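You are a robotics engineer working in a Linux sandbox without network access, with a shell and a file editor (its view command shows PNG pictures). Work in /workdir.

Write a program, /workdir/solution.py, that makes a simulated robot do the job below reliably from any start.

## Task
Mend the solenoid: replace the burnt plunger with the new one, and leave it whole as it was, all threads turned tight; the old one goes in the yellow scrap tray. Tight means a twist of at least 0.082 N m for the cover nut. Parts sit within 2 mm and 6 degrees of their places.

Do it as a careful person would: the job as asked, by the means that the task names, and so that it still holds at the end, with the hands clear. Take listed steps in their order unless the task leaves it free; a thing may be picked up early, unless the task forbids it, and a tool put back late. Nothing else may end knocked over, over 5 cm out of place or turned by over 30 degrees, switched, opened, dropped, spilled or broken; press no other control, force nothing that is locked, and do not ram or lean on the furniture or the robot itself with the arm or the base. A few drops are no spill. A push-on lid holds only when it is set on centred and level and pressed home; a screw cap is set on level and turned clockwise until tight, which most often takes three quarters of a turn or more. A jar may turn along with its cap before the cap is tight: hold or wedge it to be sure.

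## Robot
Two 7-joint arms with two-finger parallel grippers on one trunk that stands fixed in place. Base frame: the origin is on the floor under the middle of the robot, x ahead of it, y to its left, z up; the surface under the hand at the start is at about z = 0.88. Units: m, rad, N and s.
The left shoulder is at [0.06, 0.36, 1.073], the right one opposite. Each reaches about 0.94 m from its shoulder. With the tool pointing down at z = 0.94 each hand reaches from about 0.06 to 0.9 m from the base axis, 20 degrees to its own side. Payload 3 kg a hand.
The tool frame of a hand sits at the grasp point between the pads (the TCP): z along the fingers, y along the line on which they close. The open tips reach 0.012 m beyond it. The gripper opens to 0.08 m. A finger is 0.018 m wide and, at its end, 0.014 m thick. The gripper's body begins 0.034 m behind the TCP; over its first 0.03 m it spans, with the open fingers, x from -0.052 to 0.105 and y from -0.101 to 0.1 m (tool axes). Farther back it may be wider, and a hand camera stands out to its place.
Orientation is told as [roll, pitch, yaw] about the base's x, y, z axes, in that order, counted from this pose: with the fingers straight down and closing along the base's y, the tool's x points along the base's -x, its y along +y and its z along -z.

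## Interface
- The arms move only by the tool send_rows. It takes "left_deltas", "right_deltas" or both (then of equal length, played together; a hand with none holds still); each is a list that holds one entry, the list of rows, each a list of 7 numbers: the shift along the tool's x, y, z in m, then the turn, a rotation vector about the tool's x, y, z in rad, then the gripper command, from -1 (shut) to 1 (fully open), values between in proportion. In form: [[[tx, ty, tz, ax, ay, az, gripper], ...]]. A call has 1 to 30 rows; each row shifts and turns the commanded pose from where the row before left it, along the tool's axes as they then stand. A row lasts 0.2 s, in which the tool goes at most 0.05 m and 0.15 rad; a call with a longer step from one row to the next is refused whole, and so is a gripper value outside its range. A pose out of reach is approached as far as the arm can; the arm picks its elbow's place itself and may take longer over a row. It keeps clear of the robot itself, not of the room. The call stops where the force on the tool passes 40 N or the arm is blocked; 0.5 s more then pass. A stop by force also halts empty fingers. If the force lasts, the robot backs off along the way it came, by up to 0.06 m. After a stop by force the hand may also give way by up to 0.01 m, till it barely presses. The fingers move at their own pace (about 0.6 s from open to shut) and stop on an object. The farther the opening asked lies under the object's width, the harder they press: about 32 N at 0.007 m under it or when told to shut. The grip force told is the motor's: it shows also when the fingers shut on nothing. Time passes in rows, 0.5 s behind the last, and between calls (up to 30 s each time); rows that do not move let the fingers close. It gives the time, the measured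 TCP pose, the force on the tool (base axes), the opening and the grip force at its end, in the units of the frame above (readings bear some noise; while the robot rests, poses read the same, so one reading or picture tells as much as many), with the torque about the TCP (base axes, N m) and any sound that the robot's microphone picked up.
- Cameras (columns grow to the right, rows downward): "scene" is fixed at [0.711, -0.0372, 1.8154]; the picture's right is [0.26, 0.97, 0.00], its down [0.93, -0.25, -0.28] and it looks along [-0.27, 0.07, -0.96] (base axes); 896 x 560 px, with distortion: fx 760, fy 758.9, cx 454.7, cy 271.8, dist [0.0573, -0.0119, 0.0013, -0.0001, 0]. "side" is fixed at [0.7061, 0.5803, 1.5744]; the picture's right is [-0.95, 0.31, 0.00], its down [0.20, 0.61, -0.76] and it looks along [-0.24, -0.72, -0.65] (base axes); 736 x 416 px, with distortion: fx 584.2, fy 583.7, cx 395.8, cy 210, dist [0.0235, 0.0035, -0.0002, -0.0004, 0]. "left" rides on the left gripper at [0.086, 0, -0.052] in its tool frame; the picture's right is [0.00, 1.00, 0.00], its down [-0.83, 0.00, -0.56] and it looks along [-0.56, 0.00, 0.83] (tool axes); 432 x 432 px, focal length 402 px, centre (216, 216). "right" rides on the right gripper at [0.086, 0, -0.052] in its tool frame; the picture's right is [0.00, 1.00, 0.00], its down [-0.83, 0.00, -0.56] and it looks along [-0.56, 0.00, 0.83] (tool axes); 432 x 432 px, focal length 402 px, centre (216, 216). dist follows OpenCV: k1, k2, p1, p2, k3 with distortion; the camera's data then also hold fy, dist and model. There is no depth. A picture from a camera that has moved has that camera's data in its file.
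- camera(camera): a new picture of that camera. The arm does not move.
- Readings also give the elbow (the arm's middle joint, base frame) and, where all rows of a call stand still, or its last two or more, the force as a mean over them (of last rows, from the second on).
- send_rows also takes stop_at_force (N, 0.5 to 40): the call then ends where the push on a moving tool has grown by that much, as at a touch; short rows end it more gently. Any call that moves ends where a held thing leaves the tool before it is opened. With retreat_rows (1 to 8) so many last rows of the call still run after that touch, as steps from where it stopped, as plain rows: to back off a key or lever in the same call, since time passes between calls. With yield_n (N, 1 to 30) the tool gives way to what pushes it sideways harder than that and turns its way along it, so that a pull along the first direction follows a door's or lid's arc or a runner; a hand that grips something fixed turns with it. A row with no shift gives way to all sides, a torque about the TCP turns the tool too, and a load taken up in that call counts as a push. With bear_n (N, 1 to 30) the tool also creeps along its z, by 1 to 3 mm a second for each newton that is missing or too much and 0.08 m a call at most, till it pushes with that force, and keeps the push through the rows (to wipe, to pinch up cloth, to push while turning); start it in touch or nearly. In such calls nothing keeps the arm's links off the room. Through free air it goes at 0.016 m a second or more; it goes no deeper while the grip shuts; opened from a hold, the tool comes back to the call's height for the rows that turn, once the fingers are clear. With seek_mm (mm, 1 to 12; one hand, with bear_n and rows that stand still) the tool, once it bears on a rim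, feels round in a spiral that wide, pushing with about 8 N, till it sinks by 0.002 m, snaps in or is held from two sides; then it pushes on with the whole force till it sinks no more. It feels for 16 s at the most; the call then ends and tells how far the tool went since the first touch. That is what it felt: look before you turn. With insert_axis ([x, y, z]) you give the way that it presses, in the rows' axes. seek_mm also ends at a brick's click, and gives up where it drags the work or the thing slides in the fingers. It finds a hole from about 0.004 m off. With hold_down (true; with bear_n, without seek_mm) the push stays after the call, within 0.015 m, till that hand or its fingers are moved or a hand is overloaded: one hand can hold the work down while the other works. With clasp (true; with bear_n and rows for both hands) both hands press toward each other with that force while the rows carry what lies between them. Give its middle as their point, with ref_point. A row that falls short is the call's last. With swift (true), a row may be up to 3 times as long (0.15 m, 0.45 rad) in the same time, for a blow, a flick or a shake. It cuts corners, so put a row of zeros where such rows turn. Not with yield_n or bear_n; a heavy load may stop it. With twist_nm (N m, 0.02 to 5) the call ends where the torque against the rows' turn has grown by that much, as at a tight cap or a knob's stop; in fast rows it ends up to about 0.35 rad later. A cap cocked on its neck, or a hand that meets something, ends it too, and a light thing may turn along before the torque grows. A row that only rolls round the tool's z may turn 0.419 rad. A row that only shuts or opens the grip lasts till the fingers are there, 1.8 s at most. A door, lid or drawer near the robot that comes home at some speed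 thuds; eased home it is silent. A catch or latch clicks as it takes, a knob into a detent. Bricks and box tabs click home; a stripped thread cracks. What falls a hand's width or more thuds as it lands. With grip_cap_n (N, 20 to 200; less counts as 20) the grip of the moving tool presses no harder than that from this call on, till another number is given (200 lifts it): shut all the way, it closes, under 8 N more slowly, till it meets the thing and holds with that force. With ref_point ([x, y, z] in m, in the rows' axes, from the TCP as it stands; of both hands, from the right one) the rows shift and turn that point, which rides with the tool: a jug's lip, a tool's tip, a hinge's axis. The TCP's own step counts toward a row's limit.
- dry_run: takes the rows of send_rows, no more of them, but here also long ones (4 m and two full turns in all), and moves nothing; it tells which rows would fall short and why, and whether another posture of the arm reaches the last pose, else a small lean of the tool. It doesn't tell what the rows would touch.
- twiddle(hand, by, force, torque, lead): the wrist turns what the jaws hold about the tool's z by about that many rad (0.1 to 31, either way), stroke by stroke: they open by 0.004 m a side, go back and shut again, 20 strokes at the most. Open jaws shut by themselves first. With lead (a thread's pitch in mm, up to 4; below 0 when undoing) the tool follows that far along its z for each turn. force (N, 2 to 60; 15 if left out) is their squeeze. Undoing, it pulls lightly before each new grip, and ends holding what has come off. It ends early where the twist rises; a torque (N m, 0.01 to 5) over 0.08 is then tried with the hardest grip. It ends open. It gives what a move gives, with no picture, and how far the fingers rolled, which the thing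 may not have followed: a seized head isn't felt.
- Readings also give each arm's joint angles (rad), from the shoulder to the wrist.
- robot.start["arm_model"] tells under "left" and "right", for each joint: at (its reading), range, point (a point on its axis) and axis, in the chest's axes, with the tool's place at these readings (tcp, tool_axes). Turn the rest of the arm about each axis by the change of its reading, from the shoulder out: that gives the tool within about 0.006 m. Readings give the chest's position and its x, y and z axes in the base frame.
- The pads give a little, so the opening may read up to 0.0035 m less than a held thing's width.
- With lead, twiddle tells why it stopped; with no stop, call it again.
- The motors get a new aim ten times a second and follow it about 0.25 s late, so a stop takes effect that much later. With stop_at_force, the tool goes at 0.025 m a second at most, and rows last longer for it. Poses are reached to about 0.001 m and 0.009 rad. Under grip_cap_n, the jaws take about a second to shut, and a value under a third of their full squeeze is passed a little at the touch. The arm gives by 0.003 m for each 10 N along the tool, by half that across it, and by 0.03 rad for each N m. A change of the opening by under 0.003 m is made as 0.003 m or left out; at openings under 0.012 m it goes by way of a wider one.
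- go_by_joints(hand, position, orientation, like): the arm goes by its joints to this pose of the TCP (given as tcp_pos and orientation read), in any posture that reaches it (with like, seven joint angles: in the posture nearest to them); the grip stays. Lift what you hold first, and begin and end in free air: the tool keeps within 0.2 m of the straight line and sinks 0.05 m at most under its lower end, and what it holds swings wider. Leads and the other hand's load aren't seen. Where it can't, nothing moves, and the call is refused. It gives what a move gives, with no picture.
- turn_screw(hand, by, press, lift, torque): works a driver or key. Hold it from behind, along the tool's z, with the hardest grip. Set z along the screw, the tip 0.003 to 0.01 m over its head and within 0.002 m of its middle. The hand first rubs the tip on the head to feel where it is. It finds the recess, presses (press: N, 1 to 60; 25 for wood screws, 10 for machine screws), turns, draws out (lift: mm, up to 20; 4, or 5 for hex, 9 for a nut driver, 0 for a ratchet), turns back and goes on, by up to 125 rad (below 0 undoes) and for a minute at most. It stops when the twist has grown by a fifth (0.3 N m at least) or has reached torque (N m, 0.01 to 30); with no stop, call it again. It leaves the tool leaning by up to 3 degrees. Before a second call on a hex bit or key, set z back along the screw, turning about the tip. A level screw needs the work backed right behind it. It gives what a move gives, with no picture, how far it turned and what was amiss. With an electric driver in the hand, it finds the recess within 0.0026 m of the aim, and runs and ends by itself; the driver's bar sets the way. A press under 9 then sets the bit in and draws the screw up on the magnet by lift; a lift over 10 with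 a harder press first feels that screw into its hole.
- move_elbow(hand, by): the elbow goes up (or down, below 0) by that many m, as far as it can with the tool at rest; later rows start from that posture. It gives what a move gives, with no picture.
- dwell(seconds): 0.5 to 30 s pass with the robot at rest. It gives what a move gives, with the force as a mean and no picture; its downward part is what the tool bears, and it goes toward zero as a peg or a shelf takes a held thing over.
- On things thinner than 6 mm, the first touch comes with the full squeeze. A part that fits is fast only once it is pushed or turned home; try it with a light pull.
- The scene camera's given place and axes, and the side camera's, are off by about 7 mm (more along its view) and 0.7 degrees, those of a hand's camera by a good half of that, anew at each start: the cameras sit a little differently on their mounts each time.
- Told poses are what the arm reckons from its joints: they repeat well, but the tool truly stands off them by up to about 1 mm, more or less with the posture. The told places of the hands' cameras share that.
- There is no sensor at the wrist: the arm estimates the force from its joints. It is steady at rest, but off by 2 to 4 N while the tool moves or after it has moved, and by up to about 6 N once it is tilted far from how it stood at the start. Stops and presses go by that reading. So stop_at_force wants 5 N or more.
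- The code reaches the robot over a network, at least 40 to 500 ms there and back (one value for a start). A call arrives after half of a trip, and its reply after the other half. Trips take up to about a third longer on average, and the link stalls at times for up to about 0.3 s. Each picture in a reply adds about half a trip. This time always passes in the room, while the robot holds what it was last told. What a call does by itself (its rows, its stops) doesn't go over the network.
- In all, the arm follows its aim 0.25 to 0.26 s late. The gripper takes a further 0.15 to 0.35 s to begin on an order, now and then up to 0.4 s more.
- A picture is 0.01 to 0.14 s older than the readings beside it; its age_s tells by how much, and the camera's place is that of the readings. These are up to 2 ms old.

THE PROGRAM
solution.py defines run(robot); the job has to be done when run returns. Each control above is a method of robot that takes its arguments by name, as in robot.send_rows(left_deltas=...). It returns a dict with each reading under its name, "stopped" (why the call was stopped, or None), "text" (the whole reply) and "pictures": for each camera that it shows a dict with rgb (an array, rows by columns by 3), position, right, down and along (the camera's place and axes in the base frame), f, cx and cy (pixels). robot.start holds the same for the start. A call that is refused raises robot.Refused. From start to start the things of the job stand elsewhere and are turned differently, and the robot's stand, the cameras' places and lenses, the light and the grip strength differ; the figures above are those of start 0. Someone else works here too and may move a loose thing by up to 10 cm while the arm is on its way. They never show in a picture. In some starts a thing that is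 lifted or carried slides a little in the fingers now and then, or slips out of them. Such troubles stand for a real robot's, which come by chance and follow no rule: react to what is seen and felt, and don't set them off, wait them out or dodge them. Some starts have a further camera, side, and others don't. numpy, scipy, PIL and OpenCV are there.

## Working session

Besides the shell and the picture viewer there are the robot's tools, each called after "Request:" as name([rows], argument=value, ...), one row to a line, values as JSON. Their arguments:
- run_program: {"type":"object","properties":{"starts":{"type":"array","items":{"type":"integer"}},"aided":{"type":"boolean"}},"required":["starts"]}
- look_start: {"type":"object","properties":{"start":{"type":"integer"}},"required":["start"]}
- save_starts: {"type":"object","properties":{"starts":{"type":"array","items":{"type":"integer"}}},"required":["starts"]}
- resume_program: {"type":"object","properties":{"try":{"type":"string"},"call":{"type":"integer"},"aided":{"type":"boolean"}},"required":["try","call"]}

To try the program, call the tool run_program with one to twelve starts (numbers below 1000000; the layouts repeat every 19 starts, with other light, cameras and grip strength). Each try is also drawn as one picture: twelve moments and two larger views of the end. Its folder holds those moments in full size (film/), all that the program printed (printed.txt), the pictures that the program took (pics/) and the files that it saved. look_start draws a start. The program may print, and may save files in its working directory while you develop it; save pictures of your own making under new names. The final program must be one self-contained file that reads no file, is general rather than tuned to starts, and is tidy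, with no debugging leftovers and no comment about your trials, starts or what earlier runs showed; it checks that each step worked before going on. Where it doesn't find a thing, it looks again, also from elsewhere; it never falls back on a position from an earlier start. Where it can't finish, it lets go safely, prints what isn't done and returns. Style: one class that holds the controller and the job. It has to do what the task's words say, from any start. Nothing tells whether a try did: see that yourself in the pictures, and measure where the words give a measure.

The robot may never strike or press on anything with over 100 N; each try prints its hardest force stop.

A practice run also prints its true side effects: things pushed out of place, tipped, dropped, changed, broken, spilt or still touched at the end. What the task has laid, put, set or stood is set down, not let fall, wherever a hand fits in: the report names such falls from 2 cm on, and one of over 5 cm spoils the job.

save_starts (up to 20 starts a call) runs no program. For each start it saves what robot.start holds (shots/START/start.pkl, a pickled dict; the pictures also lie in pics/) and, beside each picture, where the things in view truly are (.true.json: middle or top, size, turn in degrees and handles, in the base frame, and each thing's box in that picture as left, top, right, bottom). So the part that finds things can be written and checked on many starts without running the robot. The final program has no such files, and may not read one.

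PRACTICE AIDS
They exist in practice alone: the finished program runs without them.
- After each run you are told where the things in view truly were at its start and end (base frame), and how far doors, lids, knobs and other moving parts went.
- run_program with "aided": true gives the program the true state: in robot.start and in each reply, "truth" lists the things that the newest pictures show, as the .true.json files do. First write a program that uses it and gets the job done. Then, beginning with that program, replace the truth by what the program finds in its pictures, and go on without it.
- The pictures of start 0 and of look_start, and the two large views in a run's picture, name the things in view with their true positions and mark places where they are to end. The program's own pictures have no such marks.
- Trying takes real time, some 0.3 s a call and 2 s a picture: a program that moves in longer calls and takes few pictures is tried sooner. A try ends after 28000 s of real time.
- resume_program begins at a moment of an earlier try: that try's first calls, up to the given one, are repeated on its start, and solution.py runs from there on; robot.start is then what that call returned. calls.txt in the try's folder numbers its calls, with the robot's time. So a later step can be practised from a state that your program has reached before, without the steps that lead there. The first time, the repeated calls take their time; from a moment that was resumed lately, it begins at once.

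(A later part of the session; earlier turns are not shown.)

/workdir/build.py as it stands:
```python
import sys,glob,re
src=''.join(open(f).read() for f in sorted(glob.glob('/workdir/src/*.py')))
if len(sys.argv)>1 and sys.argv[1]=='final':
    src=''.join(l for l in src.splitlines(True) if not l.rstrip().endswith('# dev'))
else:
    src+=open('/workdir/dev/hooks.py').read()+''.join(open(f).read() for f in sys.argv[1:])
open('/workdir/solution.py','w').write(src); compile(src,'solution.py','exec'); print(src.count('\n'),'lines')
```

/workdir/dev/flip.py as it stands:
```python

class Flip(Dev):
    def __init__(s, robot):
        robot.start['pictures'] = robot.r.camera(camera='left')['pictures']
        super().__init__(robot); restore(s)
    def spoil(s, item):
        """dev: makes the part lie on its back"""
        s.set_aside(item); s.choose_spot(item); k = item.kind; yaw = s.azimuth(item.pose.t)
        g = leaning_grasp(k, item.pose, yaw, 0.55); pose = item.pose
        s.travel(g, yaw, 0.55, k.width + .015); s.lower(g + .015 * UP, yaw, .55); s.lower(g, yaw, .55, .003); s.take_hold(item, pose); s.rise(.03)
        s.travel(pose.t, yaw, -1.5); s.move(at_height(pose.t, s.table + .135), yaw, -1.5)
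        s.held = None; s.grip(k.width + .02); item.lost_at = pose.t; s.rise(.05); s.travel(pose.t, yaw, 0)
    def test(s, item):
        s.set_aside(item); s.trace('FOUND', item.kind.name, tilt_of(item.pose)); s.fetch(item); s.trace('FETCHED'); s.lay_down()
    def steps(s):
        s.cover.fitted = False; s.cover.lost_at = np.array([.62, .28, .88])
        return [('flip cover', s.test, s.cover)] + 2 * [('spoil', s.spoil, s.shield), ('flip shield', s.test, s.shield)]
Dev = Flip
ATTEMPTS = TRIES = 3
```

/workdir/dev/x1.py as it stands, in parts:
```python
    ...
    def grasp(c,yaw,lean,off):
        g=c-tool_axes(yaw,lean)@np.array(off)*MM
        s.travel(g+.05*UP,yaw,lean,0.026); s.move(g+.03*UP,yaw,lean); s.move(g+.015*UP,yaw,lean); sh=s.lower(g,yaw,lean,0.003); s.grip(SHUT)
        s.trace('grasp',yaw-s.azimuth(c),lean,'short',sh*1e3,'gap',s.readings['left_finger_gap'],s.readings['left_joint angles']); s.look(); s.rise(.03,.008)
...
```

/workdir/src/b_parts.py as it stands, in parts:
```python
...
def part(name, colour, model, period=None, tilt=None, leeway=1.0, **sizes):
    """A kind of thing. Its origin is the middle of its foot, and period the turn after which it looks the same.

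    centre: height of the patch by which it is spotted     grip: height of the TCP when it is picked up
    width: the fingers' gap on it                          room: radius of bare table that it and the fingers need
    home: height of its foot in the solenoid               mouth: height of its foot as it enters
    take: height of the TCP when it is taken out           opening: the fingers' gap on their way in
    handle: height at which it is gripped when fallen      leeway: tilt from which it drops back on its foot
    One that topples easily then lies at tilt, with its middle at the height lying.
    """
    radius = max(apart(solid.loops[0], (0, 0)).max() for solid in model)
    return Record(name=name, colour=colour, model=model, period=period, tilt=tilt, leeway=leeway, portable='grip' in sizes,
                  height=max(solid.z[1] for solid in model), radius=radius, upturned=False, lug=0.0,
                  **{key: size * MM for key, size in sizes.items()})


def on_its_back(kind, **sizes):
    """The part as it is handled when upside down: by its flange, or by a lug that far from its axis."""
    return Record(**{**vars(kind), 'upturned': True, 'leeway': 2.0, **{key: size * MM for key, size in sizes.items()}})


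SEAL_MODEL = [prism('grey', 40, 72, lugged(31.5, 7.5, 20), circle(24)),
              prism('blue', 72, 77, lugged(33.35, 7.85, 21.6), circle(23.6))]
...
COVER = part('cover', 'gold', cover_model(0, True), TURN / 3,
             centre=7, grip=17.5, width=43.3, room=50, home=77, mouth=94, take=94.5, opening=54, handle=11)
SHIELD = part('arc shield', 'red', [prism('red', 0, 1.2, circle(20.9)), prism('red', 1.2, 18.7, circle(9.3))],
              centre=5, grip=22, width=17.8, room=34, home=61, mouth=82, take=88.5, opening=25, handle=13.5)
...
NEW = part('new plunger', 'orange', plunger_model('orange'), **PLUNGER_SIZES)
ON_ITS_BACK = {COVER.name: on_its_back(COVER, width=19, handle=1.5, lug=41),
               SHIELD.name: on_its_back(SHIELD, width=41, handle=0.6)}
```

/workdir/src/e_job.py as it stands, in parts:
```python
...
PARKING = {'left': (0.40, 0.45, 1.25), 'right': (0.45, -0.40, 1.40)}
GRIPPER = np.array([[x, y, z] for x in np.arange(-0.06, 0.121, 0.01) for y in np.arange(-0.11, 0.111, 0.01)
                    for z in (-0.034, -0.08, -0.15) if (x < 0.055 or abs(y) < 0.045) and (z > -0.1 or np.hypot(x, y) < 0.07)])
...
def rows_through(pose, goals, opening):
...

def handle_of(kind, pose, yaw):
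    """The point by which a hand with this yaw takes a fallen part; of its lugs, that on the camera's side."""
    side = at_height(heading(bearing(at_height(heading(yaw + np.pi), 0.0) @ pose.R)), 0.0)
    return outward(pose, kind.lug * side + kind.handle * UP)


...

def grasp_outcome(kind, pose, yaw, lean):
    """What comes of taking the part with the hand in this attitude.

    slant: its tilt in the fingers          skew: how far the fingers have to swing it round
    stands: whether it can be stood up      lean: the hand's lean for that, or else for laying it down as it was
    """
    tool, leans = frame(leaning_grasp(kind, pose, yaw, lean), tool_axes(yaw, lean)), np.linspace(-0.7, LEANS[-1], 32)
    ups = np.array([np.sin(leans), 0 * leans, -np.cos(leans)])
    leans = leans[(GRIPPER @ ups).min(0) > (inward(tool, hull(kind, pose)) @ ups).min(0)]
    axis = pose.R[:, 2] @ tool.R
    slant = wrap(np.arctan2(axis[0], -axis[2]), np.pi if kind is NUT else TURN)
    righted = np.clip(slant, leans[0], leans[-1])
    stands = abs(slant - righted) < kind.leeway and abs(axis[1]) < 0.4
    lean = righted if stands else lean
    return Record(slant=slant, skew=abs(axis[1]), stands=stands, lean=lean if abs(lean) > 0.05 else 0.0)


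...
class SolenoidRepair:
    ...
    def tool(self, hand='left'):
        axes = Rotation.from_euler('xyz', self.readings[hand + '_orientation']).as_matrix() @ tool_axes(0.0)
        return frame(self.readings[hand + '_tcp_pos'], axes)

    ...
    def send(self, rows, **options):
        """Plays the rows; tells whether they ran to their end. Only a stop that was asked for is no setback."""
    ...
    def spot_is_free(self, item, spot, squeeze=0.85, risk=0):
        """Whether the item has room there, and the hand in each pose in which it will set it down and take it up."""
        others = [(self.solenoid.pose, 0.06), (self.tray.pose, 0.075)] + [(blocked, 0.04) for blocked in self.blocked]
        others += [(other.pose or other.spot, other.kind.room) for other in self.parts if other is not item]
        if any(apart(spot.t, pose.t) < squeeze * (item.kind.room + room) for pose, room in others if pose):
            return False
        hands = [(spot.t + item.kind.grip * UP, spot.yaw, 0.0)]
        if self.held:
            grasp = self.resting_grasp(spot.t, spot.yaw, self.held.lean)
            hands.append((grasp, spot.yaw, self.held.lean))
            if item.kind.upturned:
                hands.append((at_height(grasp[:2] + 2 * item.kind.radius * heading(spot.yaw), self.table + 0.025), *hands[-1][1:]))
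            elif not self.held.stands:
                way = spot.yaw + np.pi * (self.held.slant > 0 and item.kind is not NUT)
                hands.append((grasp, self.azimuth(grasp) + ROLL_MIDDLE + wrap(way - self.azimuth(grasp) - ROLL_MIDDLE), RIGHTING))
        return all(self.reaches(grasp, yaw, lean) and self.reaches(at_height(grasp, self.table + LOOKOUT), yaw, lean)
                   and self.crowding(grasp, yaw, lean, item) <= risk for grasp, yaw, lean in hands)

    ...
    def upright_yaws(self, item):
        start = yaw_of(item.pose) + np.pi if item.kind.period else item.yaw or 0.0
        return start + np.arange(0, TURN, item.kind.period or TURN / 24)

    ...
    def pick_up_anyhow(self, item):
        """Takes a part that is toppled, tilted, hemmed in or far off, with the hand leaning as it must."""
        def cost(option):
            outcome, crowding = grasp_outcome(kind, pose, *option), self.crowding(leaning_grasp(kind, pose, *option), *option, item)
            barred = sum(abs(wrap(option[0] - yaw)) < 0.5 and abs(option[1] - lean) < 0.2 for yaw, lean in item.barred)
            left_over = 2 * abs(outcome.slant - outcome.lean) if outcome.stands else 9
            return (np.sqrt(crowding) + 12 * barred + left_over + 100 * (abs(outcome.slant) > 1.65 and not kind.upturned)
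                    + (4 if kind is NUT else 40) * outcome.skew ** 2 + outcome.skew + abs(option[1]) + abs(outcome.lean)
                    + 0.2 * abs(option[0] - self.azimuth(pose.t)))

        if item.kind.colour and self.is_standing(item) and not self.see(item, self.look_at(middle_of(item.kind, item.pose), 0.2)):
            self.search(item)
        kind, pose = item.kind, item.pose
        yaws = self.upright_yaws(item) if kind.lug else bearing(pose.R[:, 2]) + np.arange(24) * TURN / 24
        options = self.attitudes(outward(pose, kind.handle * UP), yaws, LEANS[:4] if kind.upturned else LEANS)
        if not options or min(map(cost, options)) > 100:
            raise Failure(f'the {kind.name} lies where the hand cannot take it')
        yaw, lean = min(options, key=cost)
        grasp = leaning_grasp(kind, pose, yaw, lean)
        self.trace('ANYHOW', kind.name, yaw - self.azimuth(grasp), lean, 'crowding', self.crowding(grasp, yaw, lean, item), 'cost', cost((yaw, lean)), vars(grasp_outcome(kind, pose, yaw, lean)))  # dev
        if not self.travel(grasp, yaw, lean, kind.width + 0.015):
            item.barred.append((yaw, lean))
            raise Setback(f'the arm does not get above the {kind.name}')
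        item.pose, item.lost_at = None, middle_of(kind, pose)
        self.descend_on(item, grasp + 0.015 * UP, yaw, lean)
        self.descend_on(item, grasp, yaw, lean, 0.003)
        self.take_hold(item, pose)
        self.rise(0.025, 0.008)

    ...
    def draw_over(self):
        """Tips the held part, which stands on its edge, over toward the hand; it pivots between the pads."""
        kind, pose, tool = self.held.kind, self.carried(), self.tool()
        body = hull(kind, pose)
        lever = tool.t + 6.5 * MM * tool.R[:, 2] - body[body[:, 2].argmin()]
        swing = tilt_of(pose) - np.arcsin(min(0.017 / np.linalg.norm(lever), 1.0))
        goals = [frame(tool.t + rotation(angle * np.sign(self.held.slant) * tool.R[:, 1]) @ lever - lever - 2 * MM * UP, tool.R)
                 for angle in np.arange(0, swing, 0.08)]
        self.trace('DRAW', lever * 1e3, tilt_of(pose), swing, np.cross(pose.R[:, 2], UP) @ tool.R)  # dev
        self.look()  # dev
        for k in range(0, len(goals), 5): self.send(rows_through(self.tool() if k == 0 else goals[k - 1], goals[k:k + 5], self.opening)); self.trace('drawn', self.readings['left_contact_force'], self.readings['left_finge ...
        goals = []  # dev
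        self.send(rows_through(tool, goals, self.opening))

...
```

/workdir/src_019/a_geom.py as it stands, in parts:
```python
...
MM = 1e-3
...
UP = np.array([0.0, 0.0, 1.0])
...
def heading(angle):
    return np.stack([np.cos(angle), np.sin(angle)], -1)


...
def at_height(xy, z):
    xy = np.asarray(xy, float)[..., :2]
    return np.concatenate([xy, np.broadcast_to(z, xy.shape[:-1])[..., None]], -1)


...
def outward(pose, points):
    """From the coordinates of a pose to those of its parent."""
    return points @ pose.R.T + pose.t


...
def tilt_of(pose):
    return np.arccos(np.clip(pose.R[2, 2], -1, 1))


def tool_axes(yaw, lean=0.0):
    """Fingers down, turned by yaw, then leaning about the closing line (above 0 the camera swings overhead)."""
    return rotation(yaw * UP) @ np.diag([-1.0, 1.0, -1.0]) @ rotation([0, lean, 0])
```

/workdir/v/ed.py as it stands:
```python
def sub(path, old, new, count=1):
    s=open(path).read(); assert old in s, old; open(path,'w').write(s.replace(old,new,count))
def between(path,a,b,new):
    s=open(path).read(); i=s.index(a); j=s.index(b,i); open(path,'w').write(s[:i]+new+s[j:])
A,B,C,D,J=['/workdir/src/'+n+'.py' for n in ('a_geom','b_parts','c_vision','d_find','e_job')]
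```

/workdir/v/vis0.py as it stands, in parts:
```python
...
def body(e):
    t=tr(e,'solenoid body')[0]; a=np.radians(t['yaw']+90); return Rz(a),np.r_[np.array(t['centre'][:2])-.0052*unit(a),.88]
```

View /workdir/my/m.png

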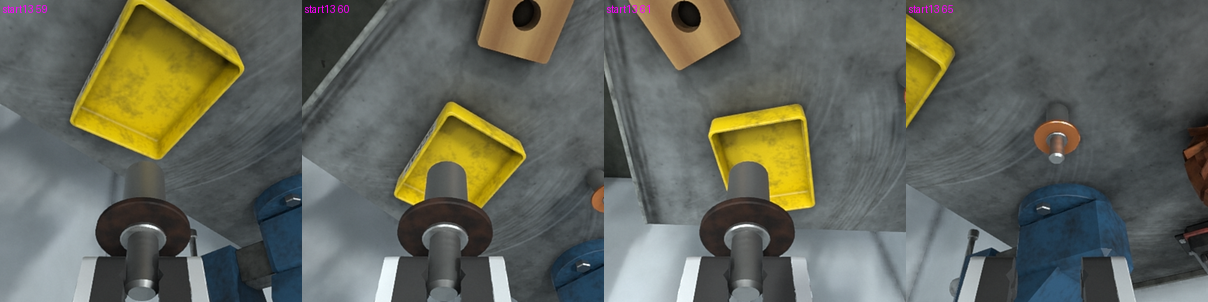

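```bash
cd /workdir; python - <<'E'
exec(open('v/ed.py').read())
sub(B,"upturned=False, lug=0.0,","upturned=False,")
between(B,"def on_its_back(","SEAL_MODEL =",'''def on_its_back(kind, width, handle):
    """The part as it is handled when upside down: taken across its flange, stood on edge and drawn over."""
    return Record(**{**vars(kind), 'upturned': True, 'leeway': 2.0, 'width': width * MM, 'handle': handle * MM})


''')
s=open(B).read(); i=s.index('ON_ITS_BACK ='); open(B,'w').write(s[:i]+"ON_ITS_BACK = {COVER.name: on_its_back(COVER, 62, 1.5), SHIELD.name: on_its_back(SHIELD, 41, 0.6)}\n")
between(J,'def handle_of(','def grasp_outcome(','''def pinch(kind, lean):
    """The point of the pads that takes a fallen part: near their lowest corner, or where they clear a flange's lugs."""
    return np.array([-4.8 if kind.upturned else -7 * lean, 0, 6.5]) * MM


def leaning_grasp(kind, pose, yaw, lean):
    return outward(pose, kind.handle * UP) - tool_axes(yaw, lean) @ pinch(kind, lean)


''')
sub(J,"np.arange(-0.06, 0.121, 0.01)","np.arange(-0.06, 0.111, 0.01)")
sub(J,"self.upright_yaws(item) if kind.lug else","self.upright_yaws(item) if kind.upturned and kind.period else")
sub(J,'''        lever = tool.t + 6.5 * MM * tool.R[:, 2] - body[body[:, 2].argmin()]
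        swing = tilt_of(pose) - np.arcsin(min(0.017 / np.linalg.norm(lever), 1.0))
''','''        lever, swing = outward(pose, kind.handle * UP) - body[body[:, 2].argmin()], tilt_of(pose) - 0.95
''')
sub(J,"at_height(grasp[:2] + 2 * item.kind.radius * heading(spot.yaw), self.table + 0.025)","at_height(grasp[:2] + 0.03 * heading(spot.yaw), grasp[2])")
sub(J,"range(0, len(goals), 5): self.send(rows_through(self.tool() if k == 0 else goals[k - 1], goals[k:k + 5]","range(0, len(goals), 4): self.send(rows_through(self.tool() if k == 0 else goals[k - 1], goals[k:k + 4]")
E
python build.py dev/state.py dev/flip.py
```

```text
1748 lines
```

Request:
resume_program(try="019_start5", call=219, aided=true)

```text
start 5: the program ran to its end; ended at 736 s after 114 calls; force stops 0; side effects: none; picture: runs/021_start5/film.png
truly, at the start (base frame, m): solenoid body middle [0.655, 0.128, 0.927], turned -63.0 degrees; new plunger middle [0.524, 0.142, 0.911], turned 175.0 degrees; cover seal middle [0.656, 0.129, 0.954], turned -63.0 degrees; solenoid cover middle [0.657, 0.129, 0.966], turned -63.0 degrees; cover nut middle [0.685, 0.143, 0.965], turned -63.0 degrees; cover nut middle [0.618, 0.147, 0.965], turned -63.0 degrees; cover nut middle [0.648, 0.087, 0.965], turned -63.0 degrees; yellow scrap tray top [0.603, -0.13, 0.884], turned -83.0 degrees; vice jaw middle [0.86, -0.228, 0.958], slid to 0.03 (shut 0.0, open 0.09); yellow scrap tray middle [0.603, -0.13, 0.894], turned -83.0 degrees; shaft nut middle [0.815, 0.33, 1.026], turned -70.0 degrees; ribbed pulley middle [0.815, 0.33, 1.017], turned -70.0 degrees; vice handle middle [0.86, -0.316, 0.942], turned to 2160.0 degrees (shut 0.0, open 6480.0); pulley-up alternator middle [0.815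, 0.33, 0.956], turned -70.0 degrees; regulator screw middle [0.801, 0.526, 1.009], turned -90.0 degrees; fitted regulator middle [0.791, 0.55, 1.022], turned -90.0 degrees
truly, at the end (base frame, m): solenoid body middle [0.656, 0.128, 0.927], turned -59.0 degrees; new plunger middle [0.524, 0.142, 0.911], turned 175.0 degrees; arc shield middle [0.651, 0.125, 0.951], turned -57.0 degrees; cover seal middle [0.657, 0.128, 0.954], turned -59.0 degrees; solenoid cover middle [0.59, 0.484, 0.889], turned -155.0 degrees; cover nut middle [0.624, 0.336, 0.885], turned -152.0 degrees; cover nut middle [0.66, 0.384, 0.885], turned 94.0 degrees; cover nut middle [0.588, 0.384, 0.885], turned 153.0 degrees; burnt plunger middle [0.652, 0.125, 0.931], turned -58.0 degrees; yellow scrap tray top [0.603, -0.13, 0.884], turned -83.0 degrees
truly, parts that move: vice jaw slides from 0 (shut) to 90 (open) mm: 30 at the start, 30 to 30 on the way, 30 at the end; vice handle turns from 0 (shut) to 6480 (open) degrees: 2160 at the start, 2160 to 2160 on the way, 2160 at the end; upper right drawer slides from 0 (shut) to 320 (open) mm: 0 at the start, 0 to 0 on the way, 0 at the end; upper middle drawer slides from 0 (shut) to 320 (open) mm: 0 at the start, 0 to 0 on the way, 0 at the end
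Giving up: the cover cannot be stood up within reach. Not done: flip cover; spoil; flip shield; spoil; flip shield.
```

```bash
cd /workdir; wc -l src/*.py dev/*.py; cat runs/021_start5/trace.txt | head -120
```

```text
    82 src/a_geom.py
    98 src/b_parts.py
   189 src/c_vision.py
   372 src/d_find.py
   948 src/e_job.py
    88 dev/base.py
    23 dev/drop.py
    20 dev/e1.py
    19 dev/e10.py
    15 dev/e11.py
    14 dev/e12.py
    28 dev/e2.py
    24 dev/e3.py
    20 dev/e4.py
    32 dev/e5.py
    18 dev/e6.py
    30 dev/e7.py
    38 dev/e8.py
   149 dev/e9.py
    19 dev/flip.py
    31 dev/hooks.py
     9 dev/state.py
    35 dev/x1.py
  2301 total
 543 c0 p-1 STEP flip cover
 543 c0 p-1 SEARCH cover
 560 c14 p3 examine [0.62 0.28 0.88] [622.67 282.72 889.09] 3.1265 0.9521 True
 560 c14 p3 FOUND cover 3.1265
 560 c14 p3 ANYHOW cover -2.2093 -0.3 crowding 0 cost 5.602 {'slant': np.float64(2.8440853522988485), 'skew': np.float64(0.014923854515063333), 'stands': np.True_, 'lean': np.float64(0.85)}
 596 c24 p3 set down cover [ 6.86  5.26 29.85] True 0.85
 596 c24 p3 DRAW [-8.53 -7.52 29.2 ] 1.99 1.04 [-0.01  0.91 -0.01]
 598 c26 p4 drawn [0.7, -0.8, 1.5] 0.0614
 599 c28 p5 drawn [0.6, -1.0, 4.0] 0.0614
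 601 c30 p6 drawn [-1.8, -1.6, 9.9] 0.0614
 602 c32 p7 drawn [-0.6, -2.2, 11.4] 0.0614
 605 c35 p8 SEARCH cover
 620 c47 p12 examine [0.59 0.48 0.88] [591.65 479.93 888.7 ] 3.1264 0.8452 True
 620 c47 p12 ANYHOW cover 0.5119 -0.45 crowding 0 cost 5.1208 {'slant': np.float64(2.7043848424392163), 'skew': np.float64(0.00820447505322769), 'stands': np.True_, 'lean': np.float64(0.85)}
 650 c57 p12 set down cover [ 6.7   5.56 30.69] True 0.85
 650 c57 p12 DRAW [-5.69 -4.65 30.46] 1.8553 0.9053 [0.01 0.96 0.01]
 652 c59 p13 drawn [-2.8, 0.8, 3.3] 0.0614
 653 c61 p14 drawn [-2.6, -1.0, 7.0] 0.0614
 655 c63 p15 drawn [-4.8, -1.9, 18.4] 0.0614
 658 c66 p16 SEARCH cover
 673 c78 p20 examine [0.59 0.48 0.88] [586.56 476.48 888.97] 3.1379 0.8238 True
 673 c78 p20 ANYHOW cover 0.3578 -0.3 crowding 1 cost 6.2054 {'slant': np.float64(2.8403415698740204), 'skew': np.float64(0.003505220367436405), 'stands': np.True_, 'lean': np.float64(0.85)}
 704 c88 p20 set down cover [ 6.27  5.29 30.06] True 0.85
 704 c88 p20 DRAW [-8.61 -7.35 29.22] 1.9883 1.0383 [-0.    0.91  0.  ]
 705 c90 p21 drawn [-0.8, -0.9, 0.3] 0.0614
 707 c92 p22 drawn [-2.4, -1.0, 3.0] 0.0614
 708 c94 p23 drawn [-2.0, -1.4, 6.2] 0.0614
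 709 c96 p24 drawn [-1.7, -2.0, 7.3] 0.0612
 713 c99 p25 SEARCH cover
 728 c111 p29 examine [0.6  0.48 0.88] [593.52 477.2  889.2 ] 3.1287 0.8629 True
 728 c111 p29 FAIL the cover cannot be stood up within reach
```

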